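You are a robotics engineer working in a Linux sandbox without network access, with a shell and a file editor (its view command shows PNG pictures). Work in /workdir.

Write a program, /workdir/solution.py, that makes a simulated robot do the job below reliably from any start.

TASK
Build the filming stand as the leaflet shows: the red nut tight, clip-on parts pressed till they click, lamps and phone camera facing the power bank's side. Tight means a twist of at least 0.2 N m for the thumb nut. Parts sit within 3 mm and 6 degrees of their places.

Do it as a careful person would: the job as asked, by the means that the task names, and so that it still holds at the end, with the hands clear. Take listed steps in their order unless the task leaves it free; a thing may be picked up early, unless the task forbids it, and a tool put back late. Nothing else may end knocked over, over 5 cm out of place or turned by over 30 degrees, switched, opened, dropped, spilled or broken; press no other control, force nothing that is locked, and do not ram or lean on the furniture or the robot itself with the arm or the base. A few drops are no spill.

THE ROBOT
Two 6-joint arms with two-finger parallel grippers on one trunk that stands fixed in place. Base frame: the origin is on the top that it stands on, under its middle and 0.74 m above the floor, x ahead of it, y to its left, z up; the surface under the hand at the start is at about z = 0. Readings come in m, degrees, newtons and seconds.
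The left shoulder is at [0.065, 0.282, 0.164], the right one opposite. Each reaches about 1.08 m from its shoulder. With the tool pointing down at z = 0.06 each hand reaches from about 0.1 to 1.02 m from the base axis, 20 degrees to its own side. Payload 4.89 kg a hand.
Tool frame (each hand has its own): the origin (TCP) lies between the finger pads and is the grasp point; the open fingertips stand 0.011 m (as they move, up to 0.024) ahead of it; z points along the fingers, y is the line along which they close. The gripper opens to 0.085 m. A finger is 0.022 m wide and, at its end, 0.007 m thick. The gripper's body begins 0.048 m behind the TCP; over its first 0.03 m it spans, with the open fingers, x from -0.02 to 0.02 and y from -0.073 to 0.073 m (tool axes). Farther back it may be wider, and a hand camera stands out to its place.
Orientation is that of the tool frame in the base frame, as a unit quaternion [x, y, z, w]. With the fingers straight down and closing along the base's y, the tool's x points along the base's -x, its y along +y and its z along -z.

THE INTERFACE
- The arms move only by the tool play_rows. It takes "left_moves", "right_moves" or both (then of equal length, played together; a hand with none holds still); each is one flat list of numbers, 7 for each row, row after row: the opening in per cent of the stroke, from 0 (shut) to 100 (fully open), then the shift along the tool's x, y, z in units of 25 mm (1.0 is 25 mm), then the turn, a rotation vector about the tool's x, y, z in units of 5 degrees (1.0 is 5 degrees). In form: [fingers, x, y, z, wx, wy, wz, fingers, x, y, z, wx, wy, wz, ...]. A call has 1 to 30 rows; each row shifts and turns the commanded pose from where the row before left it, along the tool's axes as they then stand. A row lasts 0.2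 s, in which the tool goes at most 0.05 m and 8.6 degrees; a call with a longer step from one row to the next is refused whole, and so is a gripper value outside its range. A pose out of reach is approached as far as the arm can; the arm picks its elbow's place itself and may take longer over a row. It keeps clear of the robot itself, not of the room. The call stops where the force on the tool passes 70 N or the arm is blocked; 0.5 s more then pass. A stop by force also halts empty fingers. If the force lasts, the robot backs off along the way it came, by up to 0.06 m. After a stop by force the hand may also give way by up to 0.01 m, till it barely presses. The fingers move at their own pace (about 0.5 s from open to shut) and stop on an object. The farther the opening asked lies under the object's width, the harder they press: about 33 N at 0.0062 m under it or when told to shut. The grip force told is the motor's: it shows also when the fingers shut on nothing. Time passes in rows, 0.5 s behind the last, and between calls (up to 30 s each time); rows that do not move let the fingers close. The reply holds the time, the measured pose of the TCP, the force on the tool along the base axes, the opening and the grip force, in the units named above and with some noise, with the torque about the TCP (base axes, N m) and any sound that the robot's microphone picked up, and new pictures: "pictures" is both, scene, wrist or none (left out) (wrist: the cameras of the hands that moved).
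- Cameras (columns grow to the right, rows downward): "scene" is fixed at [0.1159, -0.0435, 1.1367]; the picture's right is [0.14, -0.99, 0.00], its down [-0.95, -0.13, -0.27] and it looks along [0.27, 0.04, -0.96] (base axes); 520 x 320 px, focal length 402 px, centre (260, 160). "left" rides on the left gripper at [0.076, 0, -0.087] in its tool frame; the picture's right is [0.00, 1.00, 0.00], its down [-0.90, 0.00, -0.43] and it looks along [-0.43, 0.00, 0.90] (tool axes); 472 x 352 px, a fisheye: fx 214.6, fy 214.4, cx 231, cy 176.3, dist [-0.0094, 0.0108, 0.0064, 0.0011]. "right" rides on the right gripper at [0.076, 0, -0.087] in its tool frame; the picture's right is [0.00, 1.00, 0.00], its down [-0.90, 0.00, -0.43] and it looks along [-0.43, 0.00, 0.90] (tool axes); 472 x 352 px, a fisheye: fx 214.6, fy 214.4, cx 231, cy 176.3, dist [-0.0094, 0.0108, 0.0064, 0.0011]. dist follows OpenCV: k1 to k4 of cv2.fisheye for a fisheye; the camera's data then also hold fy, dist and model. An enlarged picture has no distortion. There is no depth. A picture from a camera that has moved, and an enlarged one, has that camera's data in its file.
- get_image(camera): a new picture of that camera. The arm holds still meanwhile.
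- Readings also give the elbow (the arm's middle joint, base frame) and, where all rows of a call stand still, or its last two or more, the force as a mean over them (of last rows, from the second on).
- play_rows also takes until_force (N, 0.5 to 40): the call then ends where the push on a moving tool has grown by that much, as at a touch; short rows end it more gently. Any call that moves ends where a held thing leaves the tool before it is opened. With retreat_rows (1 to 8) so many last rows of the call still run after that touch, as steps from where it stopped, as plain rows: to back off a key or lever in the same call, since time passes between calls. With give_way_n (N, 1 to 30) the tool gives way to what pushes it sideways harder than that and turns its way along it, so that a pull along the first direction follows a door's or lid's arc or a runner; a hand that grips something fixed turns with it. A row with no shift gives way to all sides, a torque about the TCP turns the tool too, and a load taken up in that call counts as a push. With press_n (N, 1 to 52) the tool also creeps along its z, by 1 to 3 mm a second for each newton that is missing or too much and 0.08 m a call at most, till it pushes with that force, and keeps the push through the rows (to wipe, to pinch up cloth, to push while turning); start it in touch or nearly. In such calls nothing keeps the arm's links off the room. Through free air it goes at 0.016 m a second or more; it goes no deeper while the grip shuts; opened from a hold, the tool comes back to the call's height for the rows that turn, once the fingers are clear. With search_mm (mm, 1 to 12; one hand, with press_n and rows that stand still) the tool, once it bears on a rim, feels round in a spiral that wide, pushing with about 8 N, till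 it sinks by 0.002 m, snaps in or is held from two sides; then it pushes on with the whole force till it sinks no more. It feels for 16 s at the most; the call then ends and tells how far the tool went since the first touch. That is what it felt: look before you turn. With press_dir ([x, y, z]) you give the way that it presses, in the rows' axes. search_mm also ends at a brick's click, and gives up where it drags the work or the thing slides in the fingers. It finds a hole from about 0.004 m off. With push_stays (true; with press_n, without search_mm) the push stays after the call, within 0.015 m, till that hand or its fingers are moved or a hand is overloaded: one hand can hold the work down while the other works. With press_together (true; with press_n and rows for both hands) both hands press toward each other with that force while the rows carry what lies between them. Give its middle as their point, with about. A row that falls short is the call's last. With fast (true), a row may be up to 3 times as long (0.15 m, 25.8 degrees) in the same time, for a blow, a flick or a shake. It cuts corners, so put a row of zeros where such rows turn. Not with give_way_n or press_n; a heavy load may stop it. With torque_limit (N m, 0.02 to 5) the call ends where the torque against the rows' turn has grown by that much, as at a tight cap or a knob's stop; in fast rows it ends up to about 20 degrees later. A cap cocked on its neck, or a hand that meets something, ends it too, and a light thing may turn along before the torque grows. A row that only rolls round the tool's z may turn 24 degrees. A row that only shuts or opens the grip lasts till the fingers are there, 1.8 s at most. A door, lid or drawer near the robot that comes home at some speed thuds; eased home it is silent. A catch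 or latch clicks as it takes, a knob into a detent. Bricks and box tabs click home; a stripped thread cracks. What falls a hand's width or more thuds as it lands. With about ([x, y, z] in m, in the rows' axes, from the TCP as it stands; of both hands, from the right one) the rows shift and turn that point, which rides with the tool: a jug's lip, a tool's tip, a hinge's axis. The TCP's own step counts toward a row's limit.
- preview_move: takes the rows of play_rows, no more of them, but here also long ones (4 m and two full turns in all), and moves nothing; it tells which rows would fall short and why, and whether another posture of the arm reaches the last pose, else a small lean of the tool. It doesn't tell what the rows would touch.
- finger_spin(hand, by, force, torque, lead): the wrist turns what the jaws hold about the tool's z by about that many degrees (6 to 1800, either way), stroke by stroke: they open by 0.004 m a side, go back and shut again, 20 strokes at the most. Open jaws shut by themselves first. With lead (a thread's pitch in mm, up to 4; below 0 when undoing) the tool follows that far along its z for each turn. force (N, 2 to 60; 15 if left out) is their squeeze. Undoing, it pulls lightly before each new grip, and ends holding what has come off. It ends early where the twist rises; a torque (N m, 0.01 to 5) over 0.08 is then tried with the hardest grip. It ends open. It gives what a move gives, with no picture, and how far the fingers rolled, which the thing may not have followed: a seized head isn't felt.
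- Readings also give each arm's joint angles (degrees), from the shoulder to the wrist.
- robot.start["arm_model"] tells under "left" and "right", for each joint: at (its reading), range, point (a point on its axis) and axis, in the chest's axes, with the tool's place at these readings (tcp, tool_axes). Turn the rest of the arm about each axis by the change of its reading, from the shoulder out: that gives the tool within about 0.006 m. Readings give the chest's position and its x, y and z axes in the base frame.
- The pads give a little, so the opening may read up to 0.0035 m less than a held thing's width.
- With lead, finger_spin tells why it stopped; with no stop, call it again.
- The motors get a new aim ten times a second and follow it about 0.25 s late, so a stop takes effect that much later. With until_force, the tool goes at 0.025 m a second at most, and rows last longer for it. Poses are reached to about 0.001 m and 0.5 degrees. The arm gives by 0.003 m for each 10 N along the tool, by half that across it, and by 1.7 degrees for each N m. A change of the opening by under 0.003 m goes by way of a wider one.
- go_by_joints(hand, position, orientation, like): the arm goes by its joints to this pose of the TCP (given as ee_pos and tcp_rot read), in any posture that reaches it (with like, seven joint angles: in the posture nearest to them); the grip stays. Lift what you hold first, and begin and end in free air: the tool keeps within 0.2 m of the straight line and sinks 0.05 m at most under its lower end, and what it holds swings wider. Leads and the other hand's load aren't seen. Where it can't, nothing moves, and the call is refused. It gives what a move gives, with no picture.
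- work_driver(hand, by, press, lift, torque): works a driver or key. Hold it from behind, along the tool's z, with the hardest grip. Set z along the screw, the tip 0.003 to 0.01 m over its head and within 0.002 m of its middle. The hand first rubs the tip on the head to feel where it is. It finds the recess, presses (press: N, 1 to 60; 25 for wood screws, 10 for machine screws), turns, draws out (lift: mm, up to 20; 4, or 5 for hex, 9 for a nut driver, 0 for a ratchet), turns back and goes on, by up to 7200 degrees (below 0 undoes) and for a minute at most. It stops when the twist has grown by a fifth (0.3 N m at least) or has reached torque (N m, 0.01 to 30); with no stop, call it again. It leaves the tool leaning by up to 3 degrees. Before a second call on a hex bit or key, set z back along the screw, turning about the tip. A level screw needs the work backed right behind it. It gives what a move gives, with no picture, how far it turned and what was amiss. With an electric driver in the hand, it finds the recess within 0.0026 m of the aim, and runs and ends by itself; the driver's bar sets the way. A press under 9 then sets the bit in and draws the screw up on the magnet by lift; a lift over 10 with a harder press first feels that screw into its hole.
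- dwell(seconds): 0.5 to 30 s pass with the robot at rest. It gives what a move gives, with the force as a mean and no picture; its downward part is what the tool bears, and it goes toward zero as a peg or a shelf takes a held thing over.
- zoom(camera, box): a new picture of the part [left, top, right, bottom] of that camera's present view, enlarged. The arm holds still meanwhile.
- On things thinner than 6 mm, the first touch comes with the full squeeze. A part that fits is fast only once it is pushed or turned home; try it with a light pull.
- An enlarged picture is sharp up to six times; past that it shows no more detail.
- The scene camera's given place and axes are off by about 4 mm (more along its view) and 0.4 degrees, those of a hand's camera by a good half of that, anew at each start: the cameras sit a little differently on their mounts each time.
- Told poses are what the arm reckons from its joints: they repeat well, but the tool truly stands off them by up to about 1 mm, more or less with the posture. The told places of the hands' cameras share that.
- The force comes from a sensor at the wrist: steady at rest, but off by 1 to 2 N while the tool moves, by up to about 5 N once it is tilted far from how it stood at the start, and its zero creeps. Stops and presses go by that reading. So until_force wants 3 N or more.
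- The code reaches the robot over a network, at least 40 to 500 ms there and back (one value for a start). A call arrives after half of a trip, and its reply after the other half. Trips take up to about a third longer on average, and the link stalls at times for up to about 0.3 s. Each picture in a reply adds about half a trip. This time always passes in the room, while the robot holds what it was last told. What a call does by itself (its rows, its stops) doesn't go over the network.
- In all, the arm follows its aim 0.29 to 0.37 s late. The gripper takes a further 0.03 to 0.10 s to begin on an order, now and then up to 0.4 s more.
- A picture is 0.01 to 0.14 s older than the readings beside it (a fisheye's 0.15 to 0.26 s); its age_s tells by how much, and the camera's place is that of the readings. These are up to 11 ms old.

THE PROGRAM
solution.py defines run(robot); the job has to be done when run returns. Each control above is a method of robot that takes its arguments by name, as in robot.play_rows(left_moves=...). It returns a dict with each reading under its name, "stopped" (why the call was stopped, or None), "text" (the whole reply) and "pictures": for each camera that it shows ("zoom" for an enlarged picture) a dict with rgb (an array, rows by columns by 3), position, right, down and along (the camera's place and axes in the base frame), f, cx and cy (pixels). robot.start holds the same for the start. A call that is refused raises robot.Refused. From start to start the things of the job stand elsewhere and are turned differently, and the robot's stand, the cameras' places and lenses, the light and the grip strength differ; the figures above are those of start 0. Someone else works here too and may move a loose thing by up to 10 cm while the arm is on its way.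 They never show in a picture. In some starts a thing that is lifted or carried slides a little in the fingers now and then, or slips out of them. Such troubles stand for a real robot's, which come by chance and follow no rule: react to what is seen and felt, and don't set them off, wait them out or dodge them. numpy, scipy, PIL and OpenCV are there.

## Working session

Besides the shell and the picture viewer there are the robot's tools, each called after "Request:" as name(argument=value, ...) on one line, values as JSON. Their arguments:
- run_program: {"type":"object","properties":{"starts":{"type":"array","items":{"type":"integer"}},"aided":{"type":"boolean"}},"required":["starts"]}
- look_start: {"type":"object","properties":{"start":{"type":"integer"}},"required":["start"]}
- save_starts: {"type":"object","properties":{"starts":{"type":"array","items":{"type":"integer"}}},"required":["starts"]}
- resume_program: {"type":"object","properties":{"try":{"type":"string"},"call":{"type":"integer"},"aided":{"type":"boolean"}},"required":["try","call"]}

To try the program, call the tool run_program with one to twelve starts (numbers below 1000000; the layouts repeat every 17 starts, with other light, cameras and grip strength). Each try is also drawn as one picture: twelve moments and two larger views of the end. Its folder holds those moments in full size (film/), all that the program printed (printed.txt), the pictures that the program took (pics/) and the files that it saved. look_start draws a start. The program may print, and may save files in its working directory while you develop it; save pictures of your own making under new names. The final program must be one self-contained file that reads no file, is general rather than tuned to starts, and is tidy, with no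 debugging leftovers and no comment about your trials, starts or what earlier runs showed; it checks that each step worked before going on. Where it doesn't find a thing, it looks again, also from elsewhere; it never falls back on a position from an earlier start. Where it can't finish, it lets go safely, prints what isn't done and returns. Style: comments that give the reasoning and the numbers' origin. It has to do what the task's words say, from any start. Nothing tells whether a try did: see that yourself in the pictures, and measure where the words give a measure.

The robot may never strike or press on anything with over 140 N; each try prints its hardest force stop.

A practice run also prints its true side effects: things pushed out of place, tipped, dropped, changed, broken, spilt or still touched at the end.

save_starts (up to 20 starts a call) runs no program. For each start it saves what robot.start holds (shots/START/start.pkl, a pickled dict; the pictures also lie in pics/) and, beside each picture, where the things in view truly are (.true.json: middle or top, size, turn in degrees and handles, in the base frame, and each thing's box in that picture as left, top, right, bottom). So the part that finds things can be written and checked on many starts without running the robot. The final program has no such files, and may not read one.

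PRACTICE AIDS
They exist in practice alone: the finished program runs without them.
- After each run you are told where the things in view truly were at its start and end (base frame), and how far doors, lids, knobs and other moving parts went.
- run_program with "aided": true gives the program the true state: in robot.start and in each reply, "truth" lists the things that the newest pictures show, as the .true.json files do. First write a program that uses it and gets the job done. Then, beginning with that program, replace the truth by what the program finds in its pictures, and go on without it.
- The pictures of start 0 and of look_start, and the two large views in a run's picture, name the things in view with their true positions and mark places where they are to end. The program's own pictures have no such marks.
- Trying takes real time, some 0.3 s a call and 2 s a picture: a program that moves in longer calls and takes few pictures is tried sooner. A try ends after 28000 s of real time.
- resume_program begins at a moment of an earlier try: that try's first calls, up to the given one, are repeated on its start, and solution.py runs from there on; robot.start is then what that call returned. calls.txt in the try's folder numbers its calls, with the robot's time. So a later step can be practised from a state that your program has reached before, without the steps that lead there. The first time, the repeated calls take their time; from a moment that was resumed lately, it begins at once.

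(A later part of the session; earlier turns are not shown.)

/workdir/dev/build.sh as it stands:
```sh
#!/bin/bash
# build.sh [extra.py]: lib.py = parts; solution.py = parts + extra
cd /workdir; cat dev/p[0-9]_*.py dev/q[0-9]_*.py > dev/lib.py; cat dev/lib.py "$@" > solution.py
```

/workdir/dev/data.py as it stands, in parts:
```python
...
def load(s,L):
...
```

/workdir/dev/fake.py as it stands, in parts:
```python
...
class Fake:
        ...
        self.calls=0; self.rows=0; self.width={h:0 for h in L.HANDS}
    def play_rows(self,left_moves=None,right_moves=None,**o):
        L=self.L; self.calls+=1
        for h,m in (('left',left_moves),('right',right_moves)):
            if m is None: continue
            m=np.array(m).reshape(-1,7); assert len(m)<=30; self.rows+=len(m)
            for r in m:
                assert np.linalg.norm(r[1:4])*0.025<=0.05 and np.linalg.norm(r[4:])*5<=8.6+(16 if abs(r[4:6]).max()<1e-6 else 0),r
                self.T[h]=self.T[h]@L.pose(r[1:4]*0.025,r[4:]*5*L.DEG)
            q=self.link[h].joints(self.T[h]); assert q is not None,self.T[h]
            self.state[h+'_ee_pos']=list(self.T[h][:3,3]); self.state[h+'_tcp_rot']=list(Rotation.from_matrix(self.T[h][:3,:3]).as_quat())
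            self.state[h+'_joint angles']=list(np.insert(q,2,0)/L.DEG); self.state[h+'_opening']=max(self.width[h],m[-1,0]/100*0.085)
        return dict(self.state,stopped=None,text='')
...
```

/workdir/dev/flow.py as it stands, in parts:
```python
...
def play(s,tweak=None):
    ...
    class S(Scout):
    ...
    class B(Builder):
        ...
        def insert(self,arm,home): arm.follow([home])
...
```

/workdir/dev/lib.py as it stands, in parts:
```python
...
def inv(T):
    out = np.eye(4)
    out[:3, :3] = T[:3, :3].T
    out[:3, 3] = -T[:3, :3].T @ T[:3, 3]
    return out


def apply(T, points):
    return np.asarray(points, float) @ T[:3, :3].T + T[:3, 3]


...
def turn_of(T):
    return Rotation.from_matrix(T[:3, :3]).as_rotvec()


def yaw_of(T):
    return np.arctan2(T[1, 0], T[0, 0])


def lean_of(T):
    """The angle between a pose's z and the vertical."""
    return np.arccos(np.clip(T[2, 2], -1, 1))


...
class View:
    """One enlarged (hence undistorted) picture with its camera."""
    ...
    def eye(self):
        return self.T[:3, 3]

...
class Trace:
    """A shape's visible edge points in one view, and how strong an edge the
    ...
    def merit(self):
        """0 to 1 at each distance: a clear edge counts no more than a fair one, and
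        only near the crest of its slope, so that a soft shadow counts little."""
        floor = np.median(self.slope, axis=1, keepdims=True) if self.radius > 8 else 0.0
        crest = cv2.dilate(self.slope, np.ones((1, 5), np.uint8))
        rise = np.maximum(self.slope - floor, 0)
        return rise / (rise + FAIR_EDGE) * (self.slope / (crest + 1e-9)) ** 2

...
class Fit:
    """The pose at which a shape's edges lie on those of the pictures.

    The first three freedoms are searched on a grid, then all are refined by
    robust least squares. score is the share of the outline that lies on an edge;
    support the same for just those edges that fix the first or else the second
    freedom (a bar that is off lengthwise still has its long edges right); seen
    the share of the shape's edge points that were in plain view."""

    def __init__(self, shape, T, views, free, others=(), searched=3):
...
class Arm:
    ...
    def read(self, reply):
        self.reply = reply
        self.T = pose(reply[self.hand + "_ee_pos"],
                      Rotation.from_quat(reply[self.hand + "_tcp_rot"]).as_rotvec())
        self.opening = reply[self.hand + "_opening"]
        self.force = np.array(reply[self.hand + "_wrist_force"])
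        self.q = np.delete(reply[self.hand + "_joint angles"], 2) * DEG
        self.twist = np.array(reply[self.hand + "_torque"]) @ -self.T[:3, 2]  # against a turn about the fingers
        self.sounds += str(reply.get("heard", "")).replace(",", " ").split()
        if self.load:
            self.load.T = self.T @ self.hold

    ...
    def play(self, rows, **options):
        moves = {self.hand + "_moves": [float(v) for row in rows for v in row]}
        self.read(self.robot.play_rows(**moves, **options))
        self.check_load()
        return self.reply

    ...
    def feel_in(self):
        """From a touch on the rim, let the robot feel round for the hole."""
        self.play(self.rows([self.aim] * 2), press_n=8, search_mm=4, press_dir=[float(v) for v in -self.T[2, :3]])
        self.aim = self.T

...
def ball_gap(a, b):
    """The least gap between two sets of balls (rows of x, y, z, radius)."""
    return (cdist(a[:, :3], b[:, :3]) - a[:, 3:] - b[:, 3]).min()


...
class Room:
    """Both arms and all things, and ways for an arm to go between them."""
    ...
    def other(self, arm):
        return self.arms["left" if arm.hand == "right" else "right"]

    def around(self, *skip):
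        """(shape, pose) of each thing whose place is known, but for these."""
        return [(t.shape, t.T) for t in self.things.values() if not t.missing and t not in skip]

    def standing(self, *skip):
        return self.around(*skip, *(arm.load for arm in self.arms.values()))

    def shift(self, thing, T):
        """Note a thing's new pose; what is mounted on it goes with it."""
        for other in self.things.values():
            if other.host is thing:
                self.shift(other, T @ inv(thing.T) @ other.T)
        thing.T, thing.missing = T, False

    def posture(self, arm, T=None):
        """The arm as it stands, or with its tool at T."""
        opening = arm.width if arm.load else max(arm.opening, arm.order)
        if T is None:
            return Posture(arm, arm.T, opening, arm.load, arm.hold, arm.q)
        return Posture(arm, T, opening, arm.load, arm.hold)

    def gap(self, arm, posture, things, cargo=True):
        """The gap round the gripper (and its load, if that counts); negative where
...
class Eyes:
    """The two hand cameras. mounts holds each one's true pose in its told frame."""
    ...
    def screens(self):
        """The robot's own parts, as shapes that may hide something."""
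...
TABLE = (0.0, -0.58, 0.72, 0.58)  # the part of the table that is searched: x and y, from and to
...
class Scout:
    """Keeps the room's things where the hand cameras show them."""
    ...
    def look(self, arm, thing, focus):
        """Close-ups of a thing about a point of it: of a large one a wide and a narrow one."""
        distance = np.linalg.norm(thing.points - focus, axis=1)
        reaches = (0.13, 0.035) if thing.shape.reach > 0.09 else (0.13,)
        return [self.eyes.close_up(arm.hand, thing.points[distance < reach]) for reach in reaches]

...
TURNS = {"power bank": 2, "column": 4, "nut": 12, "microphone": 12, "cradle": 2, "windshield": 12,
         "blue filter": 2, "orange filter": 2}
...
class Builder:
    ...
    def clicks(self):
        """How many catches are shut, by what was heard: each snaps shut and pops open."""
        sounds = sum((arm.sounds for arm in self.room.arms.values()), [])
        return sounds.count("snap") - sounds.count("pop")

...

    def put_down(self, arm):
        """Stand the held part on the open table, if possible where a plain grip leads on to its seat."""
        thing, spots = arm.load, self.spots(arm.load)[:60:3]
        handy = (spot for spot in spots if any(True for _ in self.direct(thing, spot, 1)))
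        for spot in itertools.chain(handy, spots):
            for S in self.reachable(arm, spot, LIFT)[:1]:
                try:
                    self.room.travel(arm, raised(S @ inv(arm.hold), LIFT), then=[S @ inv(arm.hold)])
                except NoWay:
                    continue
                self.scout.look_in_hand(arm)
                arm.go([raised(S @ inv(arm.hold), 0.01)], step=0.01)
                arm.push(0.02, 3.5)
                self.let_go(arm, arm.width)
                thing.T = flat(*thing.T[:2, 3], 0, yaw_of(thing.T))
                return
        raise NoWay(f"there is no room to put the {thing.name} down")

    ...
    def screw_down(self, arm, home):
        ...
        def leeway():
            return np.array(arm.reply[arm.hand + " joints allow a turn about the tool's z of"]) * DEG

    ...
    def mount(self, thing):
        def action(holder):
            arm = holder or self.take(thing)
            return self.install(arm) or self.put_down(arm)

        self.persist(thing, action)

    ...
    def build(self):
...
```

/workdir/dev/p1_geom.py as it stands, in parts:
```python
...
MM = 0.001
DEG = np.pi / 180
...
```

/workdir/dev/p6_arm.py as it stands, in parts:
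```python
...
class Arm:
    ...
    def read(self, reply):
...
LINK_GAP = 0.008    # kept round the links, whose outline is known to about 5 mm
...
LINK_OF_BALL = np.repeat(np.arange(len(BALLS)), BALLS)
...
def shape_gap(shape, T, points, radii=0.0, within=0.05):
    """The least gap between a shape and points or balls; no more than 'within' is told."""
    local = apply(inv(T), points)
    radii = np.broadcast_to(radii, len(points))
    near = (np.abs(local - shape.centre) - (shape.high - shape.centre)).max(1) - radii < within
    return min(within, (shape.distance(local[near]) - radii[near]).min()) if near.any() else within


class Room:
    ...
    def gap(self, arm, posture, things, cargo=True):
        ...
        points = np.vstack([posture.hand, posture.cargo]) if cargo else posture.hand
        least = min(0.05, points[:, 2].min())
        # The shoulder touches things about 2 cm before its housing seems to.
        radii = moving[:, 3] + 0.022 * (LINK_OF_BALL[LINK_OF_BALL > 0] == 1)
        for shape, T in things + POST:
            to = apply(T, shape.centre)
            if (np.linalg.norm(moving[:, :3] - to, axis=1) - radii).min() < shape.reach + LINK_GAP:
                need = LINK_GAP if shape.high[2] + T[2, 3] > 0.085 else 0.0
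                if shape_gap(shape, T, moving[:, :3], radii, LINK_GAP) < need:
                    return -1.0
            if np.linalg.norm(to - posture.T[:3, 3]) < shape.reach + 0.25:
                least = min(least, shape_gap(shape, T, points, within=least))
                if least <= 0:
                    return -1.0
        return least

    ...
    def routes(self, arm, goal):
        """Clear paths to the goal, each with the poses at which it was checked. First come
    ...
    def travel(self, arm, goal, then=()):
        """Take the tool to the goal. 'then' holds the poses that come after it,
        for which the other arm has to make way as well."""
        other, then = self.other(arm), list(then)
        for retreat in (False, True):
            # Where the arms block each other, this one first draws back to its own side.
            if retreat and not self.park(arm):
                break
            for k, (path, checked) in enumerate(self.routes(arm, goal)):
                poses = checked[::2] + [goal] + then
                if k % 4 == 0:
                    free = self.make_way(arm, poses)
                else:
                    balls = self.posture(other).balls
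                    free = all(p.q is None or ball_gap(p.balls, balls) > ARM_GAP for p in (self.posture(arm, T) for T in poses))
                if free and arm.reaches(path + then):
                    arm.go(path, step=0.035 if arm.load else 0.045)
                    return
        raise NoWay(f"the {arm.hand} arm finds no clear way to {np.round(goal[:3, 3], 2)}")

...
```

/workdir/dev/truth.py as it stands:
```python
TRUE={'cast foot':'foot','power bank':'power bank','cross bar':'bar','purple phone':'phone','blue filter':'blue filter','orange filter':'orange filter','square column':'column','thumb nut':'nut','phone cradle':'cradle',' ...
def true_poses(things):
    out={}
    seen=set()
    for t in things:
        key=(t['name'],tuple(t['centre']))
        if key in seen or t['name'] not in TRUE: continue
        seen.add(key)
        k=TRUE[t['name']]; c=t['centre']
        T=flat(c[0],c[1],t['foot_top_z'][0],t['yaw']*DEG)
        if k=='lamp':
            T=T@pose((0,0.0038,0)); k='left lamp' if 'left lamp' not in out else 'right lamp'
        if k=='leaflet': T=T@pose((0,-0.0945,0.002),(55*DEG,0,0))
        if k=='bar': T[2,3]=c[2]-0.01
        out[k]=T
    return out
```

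```bash
kill -INT 4438; sleep 2; tail -40 /tmp/b.txt | cut -c1-170 | grep -v '\^\^' | tail -30; cd /workdir; python3 -c "
import pickle,numpy as np
L=pickle.load(open('dev/layouts.pkl','rb'))[12]
for n,T in L.items(): print(n,np.round(T[:3,3],3),round(np.degrees(np.arctan2(T[1,0],T[0,0]))))"
```

```text
Traceback (most recent call last):
  File "/workdir/dev/flow.py", line 42, in <module>
    for s in map(int,sys.argv[1:]): play(s)
  File "/workdir/dev/flow.py", line 36, in play
    try: b.build()
  File "/workdir/dev/lib.py", line 1851, in build
    self.mount(self.things[name])
  File "/workdir/dev/lib.py", line 1827, in mount
    self.persist(thing, action)
  File "/workdir/dev/lib.py", line 1814, in persist
    if action(next((arm for arm in self.room.arms.values() if arm.load), None)):
  File "/workdir/dev/lib.py", line 1824, in action
    arm = holder or self.take(thing)
  File "/workdir/dev/lib.py", line 1624, in take
    self.room.travel(arm, backed(A @ grip.G, STAND_OFF), then=[A @ grip.G])
  File "/workdir/dev/lib.py", line 1074, in travel
    free = self.make_way(arm, poses)
  File "/workdir/dev/lib.py", line 1057, in make_way
    for path, checked in itertools.islice(self.routes(other, park), 3):
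  File "/workdir/dev/lib.py", line 1020, in routes
    legs = [self.sweep(arm, a, b) for a, b in zip(stops, stops[1:])]
  File "/workdir/dev/lib.py", line 985, in sweep
    T = arm.linkage.forward(a + s * (b - a))[0]
  File "/workdir/dev/lib.py", line 605, in forward
    x = -np.cos(q[5]) * link - np.sin(q[5]) * np.cross(z, link)
KeyboardInterrupt
foot [0.221 0.056 0.   ] -174
power bank [0.184 0.256 0.   ] 11
bar [ 0.505 -0.032  0.01 ] -84
phone [0.396 0.32  0.01 ] -89
blue filter [0.335 0.362 0.01 ] -89
orange filter [0.336 0.28  0.01 ] -89
column [0.161 0.346 0.   ] -147
nut [ 0.092 -0.06   0.   ] -56
cradle [0.382 0.098 0.   ] 164
left lamp [ 0.489 -0.437  0.   ] 82
right lamp [ 0.19  -0.267  0.   ] 48
microphone [ 0.313 -0.235  0.   ] -151
windshield [ 0.158 -0.129  0.   ] 13
leaflet [ 0.575 -0.016  0.002] -92
bar rest [ 0.462 -0.046  0.   ] -87
block [0.366 0.285 0.   ] -89
```

```bash
cd /workdir; cat > /tmp/d12.py <<'EOF'
import sys; sys.path.insert(0,'/workdir/dev')
from flow import *
_t=Room.travel
def travel(self,arm,goal,then=()):
    o=self.other(arm); g=self.posture(arm,goal)
    print('travel',arm.hand,np.round(arm.q/DEG),'->',np.round(g.q/DEG),np.round(goal[:3,3],2),'other',np.round(o.q/DEG),round(self.gap(o,self.posture(o),self.standing()),3),'gap',round(ball_gap(g.balls,self.posture(o).balls),3),flush=True)
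    return _t(self,arm,goal,then)
Room.travel=travel
play(12)
EOF
timeout 40 python3 /tmp/d12.py
```

```text
travel left [-6.  6. 67. 51. 92. -6.] -> [42. -9. 88. 79. 90. 42.] [0.28 0.04 0.42] other [15. -0. 74. 60. 86. 15.] 0.05 gap 0.134
travel left [42. -9. 88. 79. 90. 42.] -> [-6.  6. 67. 51. 92. -6.] [0.49 0.34 0.44] other [15. -0. 74. 60. 86. 15.] 0.05 gap 0.351
travel right [15. -0. 74. 60. 86. 15.] -> [26. 26. 41. 48. 81. 24.] [ 0.49 -0.02  0.44] other [-6.  6. 67. 51. 92. -6.] 0.05 gap 0.199
travel right [26. 26. 41. 48. 81. 24.] -> [15. -0. 74. 60. 86. 15.] [ 0.42 -0.17  0.44] other [-6.  6. 67. 51. 92. -6.] 0.05 gap 0.351
travel left [-6.  6. 67. 51. 92. -6.] -> [ 42.  -9. 122. 113.  90.  42.] [0.26 0.06 0.19] other [15. -0. 74. 60. 86. 15.] 0.05 gap 0.179
travel left [-6.  6. 67. 51. 92. -6.] -> [ 43. -18. 129. 110.  90. 143.] [0.21 0.1  0.19] other [15. -0. 74. 60. 86. 15.] 0.05 gap 0.239
travel left [-6.  6. 67. 51. 92. -6.] -> [ 51.  -7. 120. 113.  90. -49.] [0.21 0.02 0.19] other [15. -0. 74. 60. 86. 15.] 0.05 gap 0.188
travel left [-6.  6. 67. 51. 92. -6.] -> [  51.  -14.  126.  111.   90. -129.] [0.18 0.06 0.19] other [15. -0. 74. 60. 86. 15.] 0.05 gap 0.227
travel left [-6.  6. 67. 51. 92. -6.] -> [ 40. -15. 126. 111.  90.  90.] [0.25 0.09 0.19] other [15. -0. 74. 60. 86. 15.] 0.05 gap 0.21
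travel left [-6.  6. 67. 51. 92. -6.] -> [ 47.  -6. 119. 113.  90.  -3.] [0.25 0.03 0.19] other [15. -0. 74. 60. 86. 15.] 0.05 gap 0.168
travel left [-6.  6. 67. 51. 92. -6.] -> [ 52. -10. 123. 113.  90. -88.] [0.19 0.03 0.19] other [15. -0. 74. 60. 86. 15.] 0.05 gap 0.216
travel right [15. -0. 74. 60. 86. 15.] -> [ 52.   5. 108. 113.  90.  52.] [0.26 0.06 0.19] other [-6.  6. 67. 51. 92. -6.] -1.0 gap 0.166
travel right [ 52.   5. 108. 113.  90.  52.] -> [ 59.   8. 105. 113.  90. -41.] [0.21 0.1  0.19] other [-6.  6. 67. 51. 92. -6.] -1.0 gap 0.111
travel right [ 59.   8. 105. 113.  90. -41.] -> [ 54.  -2. 116. 114.  90. 154.] [0.21 0.02 0.19] other [-6.  6. 67. 51. 92. -6.] -1.0 gap 0.153
travel right [ 54.  -2. 116. 114.  90. 154.] -> [ 68.  32.  85. 117.  90.  57.] [0.18 0.26 0.1 ] other [-6.  6. 67. 51. 92. -6.] -1.0 gap -0.03
travel right [-20. -10.  84.  74.  90. 154.] -> [  68.   32.   85.  117.   90. -123.] [0.18 0.26 0.1 ] other [-6.  6. 67. 51. 92. -6.] -1.0 gap -0.001
```

```bash
cd /workdir/dev; python3 - <<'EOF'
s=open('p6_arm.py').read()
s=s.replace('''                if shape_gap(shape, T, moving[:, :3], radii, LINK_GAP) < need:
                    return -1.0
''','''                left = shape_gap(shape, T, moving[:, :3], radii, LINK_GAP)
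                # An arm that stands closer than that already may still move away.
                if left < need and left < shape_gap(shape, T, self.posture(arm).links[LINK_OF_BALL > 0, :3], radii) - MM:
                    return -1.0
''')
s=s.replace('''            for k, (path, checked) in enumerate(self.routes(arm, goal)):
                poses = checked[::2] + [goal] + then
                if k % 4 == 0:
''','''            for k, (path, checked) in zip(range(24), self.routes(arm, goal)):
                poses = checked[::2] + [goal] + then
                if k in (0, 6):
''')
open('p6_arm.py','w').write(s)
EOF
cd /workdir; dev/build.sh; (timeout 200 python3 dev/flow.py 12 13 14 15 16 > /tmp/a.txt 2>&1 & timeout 200 python3 dev/flow.py 100 101 102 103 104 105 106 107 > /tmp/b.txt 2>&1; wait); cat /tmp/a.txt /tmp/b.txt
```

```text
12 19s calls 319 power :r44 column:r36 nut:r27/15 DOWN bar:l56 nut:r27 cradle:l20/-30 microp:r16 left l:r54 right :r54 windsh:r32 blue f:l3 orange:l3 phone:l8
13 18s calls 306 power :l44 column:l36 bar:r56 nut:l27 cradle:r20 microp:r16 left l:r54 right :r54 windsh:r32 blue f:r3 orange:r3 phone:l8
14 16s calls 298 power :l44 column:l36 bar:l56 nut:l27 cradle:l20 microp:r16 left l:l54 right :r54 windsh:l32 blue f:l3 orange:l3 phone:l8
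15 15s calls 308 power :l44 column:r36 bar:r56 nut:l27 cradle:r20/15 microp:r16 left l:r54 right :r54 windsh:r32 blue f:l3 orange:l3 phone:l8
16 18s calls 301 power :l44 column:r36/15 bar:r56 nut:r27 cradle:r20 microp:r16 left l:r54 right :r54/30 windsh:l32/15 blue f:l3 orange:l3 phone:l8
100 7s calls 28 !!Trying again: no hand can get at the power bank. !!Trying again: no hand can get at the power bank. !!Trying again: no hand can get at the power bank. !!Trying again: no hand can get at the power bank. !!Trying again: no hand can get at the power bank. !!Trying again: no hand can get at the power bank. !!Trying again: no hand can get at the power bank. !!Trying again: no hand can get at the power bank. *** 8 tries at the power bank failed
101 16s calls 301 power :r44 column:r36 bar:r56 nut:l27 cradle:l20 microp:l16 left l:l54 right :l54 windsh:l32/15 blue f:l3 orange:l3 phone:l8
102 13s calls 307 power :l44 column:l36 bar:l56 nut:l27 cradle:l20 microp:r16 left l:l54 right :r54 windsh:r32 blue f:l3 orange:l3 phone:l8
103 17s calls 305 power :l44/15 column:l36 bar:r56 nut:r27 cradle:l20/15 microp:r16 left l:l54 right :l26 windsh:r32 blue f:l3 orange:l3 phone:l8
104 15s calls 303 power :r44 column:l36 bar:l56 nut:l27 cradle:l20/-15 microp:l16 left l:r54 right :r54 windsh:l32 blue f:l3 orange:l3 phone:l8
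105 15s calls 302 power :r44 column:l36 bar:r56 nut:l27 cradle:l20 microp:r16 left l:r54 right :r54 windsh:l32 blue f:l3 orange:l3 phone:l8
106 15s calls 304 power :l44 column:l36 bar:l56 nut:r27 cradle:l20 microp:l16 left l:r54 right :l54 windsh:r32 blue f:l3 orange:l3 phone:l8
107 18s calls 308 power :l44 column:l36 bar:r56 nut:r27 cradle:r20 microp:l16 left l:l54 right :r26 windsh:r32 blue f:l3 orange:l3 phone:l8
```

```bash
cd /workdir; df -h . /tmp | cat; du -sh runs; ls runs/021_start1/pics | head -50 | tr '\n' ' '; du -sh runs/021_start1/pics; cat runs/021_start1/pics/$(ls runs/021_start1/pics | grep json | tail -3 | head -1) | head -c 600; cat runs/021_start1/printed.txt | head
```

```text
Filesystem      Size  Used Avail Use% Mounted on
/dev/vda        252G  2.3G   79G   3% /
/dev/vda        252G  2.3G   79G   3% /
938M	runs
000_left.json 000_left.png 000_right.json 000_right.png 000_scene.json 000_scene.png 006_zoom.json 006_zoom.png 007_zoom.json 007_zoom.png 008_zoom.json 008_zoom.png 009_zoom.json 009_zoom.png 010_zoom.json 010_zoom.png 011_zoom.json 011_zoom.png 012_zoom.json 012_zoom.png 013_zoom.json 013_zoom.png 018_zoom.json 018_zoom.png 019_zoom.json 019_zoom.png 020_zoom.json 020_zoom.png 021_zoom.json 021_zoom.png 022_zoom.json 022_zoom.png 023_zoom.json 023_zoom.png 032_zoom.json 032_zoom.png 033_zoom.json 033_zoom.png 034_zoom.json 034_zoom.png 035_zoom.json 035_zoom.png 036_zoom.json 036_zoom.png 037_zoom.json 037_zoom.png 047_zoom.json 047_zoom.png 052_zoom.json 052_zoom.png 11M	runs/021_start1/pics
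{"position": [0.1715, -0.0108, 0.2826], "right": [-0.1238, 0.9924, -0.0015], "down": [0.8959, 0.1124, 0.4298], "along": [0.4265, 0.0519, -0.9029], "f": 1361.5, "cx": 232.6, "cy": 14.8, "age_s": 0.175}
```

```bash
cd /workdir/dev; cat > spy.py <<'EOF'
# ---------------- development only ----------------
import pickle, time, traceback
LOG=open('log.txt','w'); REC=open('rec.pkl','wb'); T0=time.time(); VERBOSE=[False]
def log(*a):
    LOG.write(' '.join(map(str,a))+'\n'); LOG.flush()
def rec(**k): pickle.dump(k,REC); REC.flush()
def r1(v,k=1): return np.round(np.asarray(v,float),k).tolist()
def things_of(t): return sum([v if isinstance(v,list) else v['things'] for v in t.values()],[]) if isinstance(t,dict) else t
class Spy:
    def __init__(s,robot):
        s.r=robot; s.start=robot.start; s.Refused=robot.Refused; s.n=0; s.last_truth=[]; s.note(robot.start); s.keys=set(robot.start)
        rec(kind='start',start={k:v for k,v in robot.start.items()})
    def note(s,reply):
        if reply.get('truth'): s.last_truth=things_of(reply['truth'])
    def __getattr__(s,name):
        f=getattr(s.r,name)
        def call(**k):
            r=f(**k); s.n+=1; s.note(r)
            o={a:(r1(b,2) if isinstance(b,(list,tuple,np.ndarray,float)) else b) for a,b in k.items() if not a.endswith('moves')}
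            new={k for k in set(r)-s.keys if not any(w in k for w in ('times','row','joints allow','mean','heard','taken'))}; s.keys|=new
            if new: log('   new keys',{a:str(r[a])[:80] for a in new if a!='truth'})
            heard=[str(r['heard'])] if r.get('heard') else []
            if name in('play_rows','dwell'):
                h='left' if 'left_moves' in k else 'right'
                rec(kind='move',n=s.n,hand=h,opts=o,t=r['t'],pos=r[h+'_ee_pos'],rot=r[h+'_tcp_rot'],F=r[h+'_wrist_force'],M=r[h+'_torque'],w=r[h+'_opening'],stopped=r['stopped'],heard=r.get('heard'),rows=k.get(h+'_moves'))
                if r['stopped'] or heard or 'search_mm' in k or VERBOSE[0]:
                    log(f"   #{s.n} t{r['t']:.0f} {h[0]} {o or ''} p{r1(np.array(r[h+'_ee_pos'])/MM)} F{r1(r[h+'_wrist_force'])} M{r1(r[h+'_torque'],2)} w{r[h+'_opening']/MM:.1f}",(r['stopped'] or '').replace('the force on the tool changed by as much as was asked','touch').replace(f' ({h} hand)','').split('; the commanded')[0],[x[:200] for x in heard] or '')
                if 'search_mm' in k: log('      ',[l[:300] for l in r['text'].split('\n') if not l.startswith(('left','right','truth','chest','t:'))][:6])
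            elif heard: log(f'   #{s.n} {name} heard',heard)
            return r
        return call
def diff(A,B,axes=None):
    """B relative to A: shift mm, turn deg, in the axes"""
    R=(A if axes is None else axes)[:3,:3]
    return f"{r1(R.T@(B[:3,3]-A[:3,3])/MM)} {r1(R.T@A[:3,:3]@turn_of(inv(A)@B)/DEG)}"
def scene_state(room): return dict(T={n:t.T for n,t in room.things.items()},missing={n:t.missing for n,t in room.things.items()},host={n:t.host and t.host.name for n,t in room.things.items()})
_take=Eyes.take
def take(self,camera,window):
    v=_take(self,camera,window); v.n=self.robot.n
    rec(kind='view',n=v.n,told=v.told,f=v.f,centre=v.centre,camera=camera,truth=self.robot.last_truth,arms={h:{q:w for q,w in a.reply.items() if q.startswith(h)} for h,a in self.room.arms.items()})
    return v
Eyes.take=take
_fit=Scout.fit; _count=itertools.count()
def fit(self,thing,views,axes=None,searched=3,**spans):
    before=thing.T; fit=_fit(self,thing,views,axes,searched,**spans); k=next(_count)
    log(f"  look{k} {thing.name}{' held' if axes is not None else ''}: {diff(before,fit.T,axes)} score {fit.score:.2f} sup {fit.support:.2f} seen {fit.seen:.2f} f{views[-1].f:.0f}")
    rec(kind='fit',k=k,views=[v.n for v in views],mounts=dict(self.eyes.mounts),name=thing.name,before=before,after=fit.T,spans=spans,axes=axes,searched=searched,**scene_state(self.room))
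    return fit
Scout.fit=fit
TRUE={'cast foot':'foot','power bank':'power bank','cross bar':'bar','purple phone':'phone','blue filter':'blue filter','orange filter':'orange filter','square column':'column','thumb nut':'nut','phone cradle':'cradle','video lamp':'lamp','microphone':'microphone','foam windshield':'windshield','leaflet':'leaflet','slotted block':'block','bar rest':'bar rest'}
def brief(ts,kind): return [(t['centre'],t['yaw'],'tilt',t.get('tilt'),t['foot_top_z']) for t in ts if TRUE.get(t['name'])==kind]
_spot=Scout.spot
def spot(self,thing,views,area=TABLE):
    state=scene_state(self.room); merit=[]
    global locate; _locate=locate
    def l2(*a,**k): r=_locate(*a,**k); merit.append(r[0]); return r
    locate=l2
    try: ok=_spot(self,thing,views,area)
    finally: locate=_locate
    rec(kind='spot',views=[v.n for v in views],mounts=dict(self.eyes.mounts),name=thing.name,area=area,ok=ok,after=thing.T,**state)
    msg=f"  spot {thing.name} {max(merit):.2f} {ok} {r1(thing.centre,3) if ok else ''} yaw {yaw_of(thing.T)/DEG if ok else 0:.0f} lean {lean_of(thing.T)/DEG if ok else 0:.0f}"
    truth=self.room.robot.r.start.get('truth')
    if area is TABLE and truth and 'true_poses' in globals():
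        tr=true_poses(things_of(truth)); W=[tr[n] for n in tr if n==thing.name or (thing.kind=='lamp' and 'lamp' in n)]
        if W:
            if thing.kind=='lamp' and not ok:
                W=[max(W,key=lambda W:min([1]+[np.linalg.norm(W[:3,3]-t.T[:3,3]) for t in self.room.things.values() if t.kind=='lamp' and not t.missing]))]
            W=min(W,key=lambda W:np.linalg.norm(W[:3,3]-thing.T[:3,3])) if ok else W[0]
            sym=360/{'bar rest':2}.get(thing.kind,TURNS.get(thing.kind,1))
            d=np.linalg.norm(apply(W,thing.shape.centre)-thing.centre)/MM if ok else 999
            a=0 if not ok or thing.shape.round.all() else ((yaw_of(thing.T)-yaw_of(W))/DEG+sym/2)%sym-sym/2
            if d>4 and thing.kind!='leaflet' or abs(a)>4 or d>15:
                log(msg,f'*** WRONG {d:.0f} mm {a:.0f} deg')
                if globals().get('SUBST') and thing.kind not in('bar',): self.room.shift(thing,W); ok=True
            return ok
    log(msg); return ok
Scout.spot=spot
def traced(cls,name,before=None,after=None):
    f=getattr(cls,name)
    def g(self,*a,**k):
        if before: before(self,*a,**k)
        r=f(self,*a,**k)
        if after: after(self,r,*a,**k)
        return r
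    setattr(cls,name,g)
traced(Builder,'grasp',after=lambda b,r,arm,th,grip: log(f'  picked {th.name} {arm.hand} tilt {grip.tilt/DEG:.0f} w{arm.width/MM:.1f} F{r1(arm.force)}'))
traced(Builder,'put_down',after=lambda b,r,*a: log('  put down'))
traced(Builder,'mount',before=lambda b,th: (log('==',th.name,'call',b.robot.n,f'{time.time()-T0:.0f}s clicks',b.clicks()),save_state(b,th.name.replace(' ',''))))
_insert=Builder.insert
def insert(self,arm,home,*a):
    try: return _insert(self,arm,home,*a)
    finally: log(f'  inserted: off {diff(home,arm.T,np.eye(4))}')
Builder.insert=insert
BUILDER=[]
import builtins
def print(*a):
    log('!!',*a); builtins.print(*a)
    if BUILDER and 'truth' in BUILDER[0].robot.r.start:
        b=BUILDER[0]; b.robot.get_image(camera='scene'); save_state(b,f'trouble{b.robot.n}')
        for t in b.things.values():
            if t.missing: log('   truth',t.name,brief(b.robot.last_truth,t.kind),'noted',None if t.T is None else r1(t.centre,3))
def save_state(b,name):
    room=b.room
    pickle.dump(dict(scene_state(room),mounts=b.scout.eyes.mounts,call=b.robot.n,sounds={h:a.sounds for h,a in room.arms.items()},
        start={k:v for k,v in b.robot.start.items() if k!='pictures'}|{'pictures':{c:dict(p,rgb=np.zeros_like(p['rgb'])) for c,p in b.robot.start['pictures'].items()}},
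        arms={h:(a.order,a.load and a.load.name,a.hold,a.width) for h,a in room.arms.items()}),open(f'state_{name}.pkl','wb'))
def begin(robot):
    """a Builder, restored from STATE if this is a resumed try"""
    robot=Spy(robot)
    if 'STATE' not in globals():
        BUILDER.append(Builder(robot)); return BUILDER[0]
    import base64,zlib
    st=pickle.loads(zlib.decompress(base64.b64decode(STATE))); robot.start=st['start']; robot.n=st['call']; rec(kind='start',start=st['start'])
    b=Builder(robot); room=b.room; room.least_swing={}; BUILDER.append(b)
    now=robot.dwell(seconds=0.5)
    for k,t in room.things.items(): t.T=st['T'][k]; t.host=room.things.get(st['host'][k]); t.missing=st['missing'][k]
    for h,a in room.arms.items():
        a.order,load,a.hold,a.width=st['arms'][h]; a.load=room.things.get(load); a.read(now); a.aim=a.T; a.sounds=st['sounds'][h]
    b.scout.eyes.mounts.update(st['mounts']); b.scout.survey=lambda: None
    return b
EOF
cat > x_basic.py <<'EOF'
SUBST=True
traced(Builder,'screw_down',before=lambda *a: VERBOSE.__setitem__(0,True),after=lambda *a: VERBOSE.__setitem__(0,False))
def _after(b,r,th):
    arm=min(b.room.arms.values(),key=lambda a:np.linalg.norm(a.T[:3,3]-th.centre))
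    b.scout.fit(th,b.scout.look(arm,th,th.centre),x=0.003,y=0.003,z=0.006,rz=5*DEG,rx=3*DEG,ry=3*DEG)
    log('   truth',brief(b.robot.last_truth,th.kind),'noted',r1(th.centre,4))
traced(Builder,'mount',after=_after)
def run(robot):
    b=begin(robot)
    try:
        b.build(); log('DONE',b.robot.n,f'{time.time()-T0:.0f}s clicks',b.clicks())
    except Trouble as e: print('GAVE UP',e)
    except Exception: log(traceback.format_exc())
EOF
cat > lv.py <<'EOF'
"""Offline access to a run's records: R=Run('runs/022_start1'); R.view(n), R.fit(k), R.sheet(ks)"""
import sys,pickle,glob; sys.path.insert(0,'/workdir/dev')
from lib import *
import lib as L, fake, grid
from PIL import Image, ImageDraw
def diff(A,B,axes=None):
    R=(A if axes is None else axes)[:3,:3]
    return f"{np.round(R.T@(B[:3,3]-A[:3,3])/MM,1)} {np.round(R.T@A[:3,:3]@turn_of(inv(A)@B)/DEG,1)}"
def overlay(view,items,others=()):
    im=(255*(view.rgb/255.)**0.6).astype('uint8')
    for shape,T in items:
        t=Trace(view,shape,T,others,0.001)
        for p,o in zip(t.pixels,t.outline):
            x,y=np.rint(p).astype(int); im[y:y+2,x:x+2]=(255,0,0) if o else (0,200,255)
    return im
def sheet(ims,cols=4,scale=0.7,labels=None,out='/tmp/g.png'):
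    w=int(472*scale); rows=(len(ims)+cols-1)//cols; S=Image.new('RGB',(cols*w,rows*w))
    for k,im in enumerate(ims):
        im=Image.fromarray(im); r=w/max(im.size); im=im.resize((int(im.size[0]*r),int(im.size[1]*r)),Image.LANCZOS)
        if labels: ImageDraw.Draw(im).text((2,2),str(labels[k]),fill=(255,255,0))
        S.paste(im,(k%cols*w,k//cols*w))
    S.save(out)
class Run:
    def __init__(s,d):
        d=d if '/' in d else glob.glob(f'/workdir/runs/{d}')[0]
        s.d=d; s.recs=[]; f=open(d+'/rec.pkl','rb')
        while True:
            try: s.recs.append(pickle.load(f))
            except Exception: break
        s.of=lambda kind:[r for r in s.recs if r['kind']==kind]
        s.start=s.of('start')[-1]['start']; robot=fake.Fake(0,L); robot.start=s.start
        s.room=Room(robot); s.scout=Scout(s.room); s.eyes=s.scout.eyes; s.views={r['n']:r for r in s.of('view')}; s.fits=s.of('fit'); s.spots=s.of('spot'); s.cache={}
        s.shift=0
        if s.views and not glob.glob(f"{d}/pics/{min(s.views):03d}_zoom.png"):
            s.shift=min(int(p.split('/')[-1].split('_')[0]) for p in glob.glob(d+'/pics/*_zoom.png'))-min(s.views)
    def view(s,n):
        v=s.views[n]; T=v['told']
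        for h,a in s.room.arms.items(): a.read(v['arms'][h])
        if n not in s.cache:
            rgb=np.array(Image.open(f'{s.d}/pics/{n+s.shift:03d}_zoom.png').convert('RGB'))
            w=s.cache[n]=View(dict(rgb=rgb,position=T[:3,3],right=T[:3,0],down=T[:3,1],along=T[:3,2],f=v['f'],cx=v['centre'][0]+.5,cy=v['centre'][1]+.5),v['camera'],s.eyes.mounts,s.eyes.screens()); w.n=n; w.truth=v['truth']
        return s.cache[n]
    def load(s,r):
        """set the room as it was for a fit or spot record; returns thing, views"""
        s.eyes.mounts.update(r['mounts'])
        for n,t in s.room.things.items(): t.T=r['T'][n]; t.missing=r['missing'][n]; t.host=s.room.things.get(r['host'][n])
        return s.room.things[r['name']],[s.view(n) for n in r['views']]
    def pictures(s,k):
        r=s.fits[k]; th,views=s.load(r)
        return [overlay(v,[(th.shape,r['after'])],s.room.around(th)) for v in views]
    def sheet(s,ks,**o):
        ims=[(k,im) for k in ks for im in s.pictures(k)]
        sheet([i for _,i in ims],labels=[k for k,_ in ims],**o)
EOF
sed -i '1d' truth.py; sed -i '1i TRUE={"cast foot":"foot","power bank":"power bank","cross bar":"bar","purple phone":"phone","blue filter":"blue filter","orange filter":"orange filter","square column":"column","thumb nut":"nut","phone cradle":"cradle","video lamp":"lamp","microphone":"microphone","foam windshield":"windshield","leaflet":"leaflet","slotted block":"block","bar rest":"bar rest"}' truth.py
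python3 - <<'EOF'
s=open('/workdir/dev/q2_build.py').read()
s=s.replace('''            self.mount(self.things[name])
''','''            if not self.things[name].host:
                self.mount(self.things[name])
''')
open('/workdir/dev/q2_build.py','w').write(s)
EOF
cd /workdir; dev/build.sh dev/truth.py dev/spy.py dev/x_basic.py; cd /tmp && python3 -c "import runpy; runpy.run_path('/workdir/solution.py')"; cd /workdir
```

```text
(no output)
```

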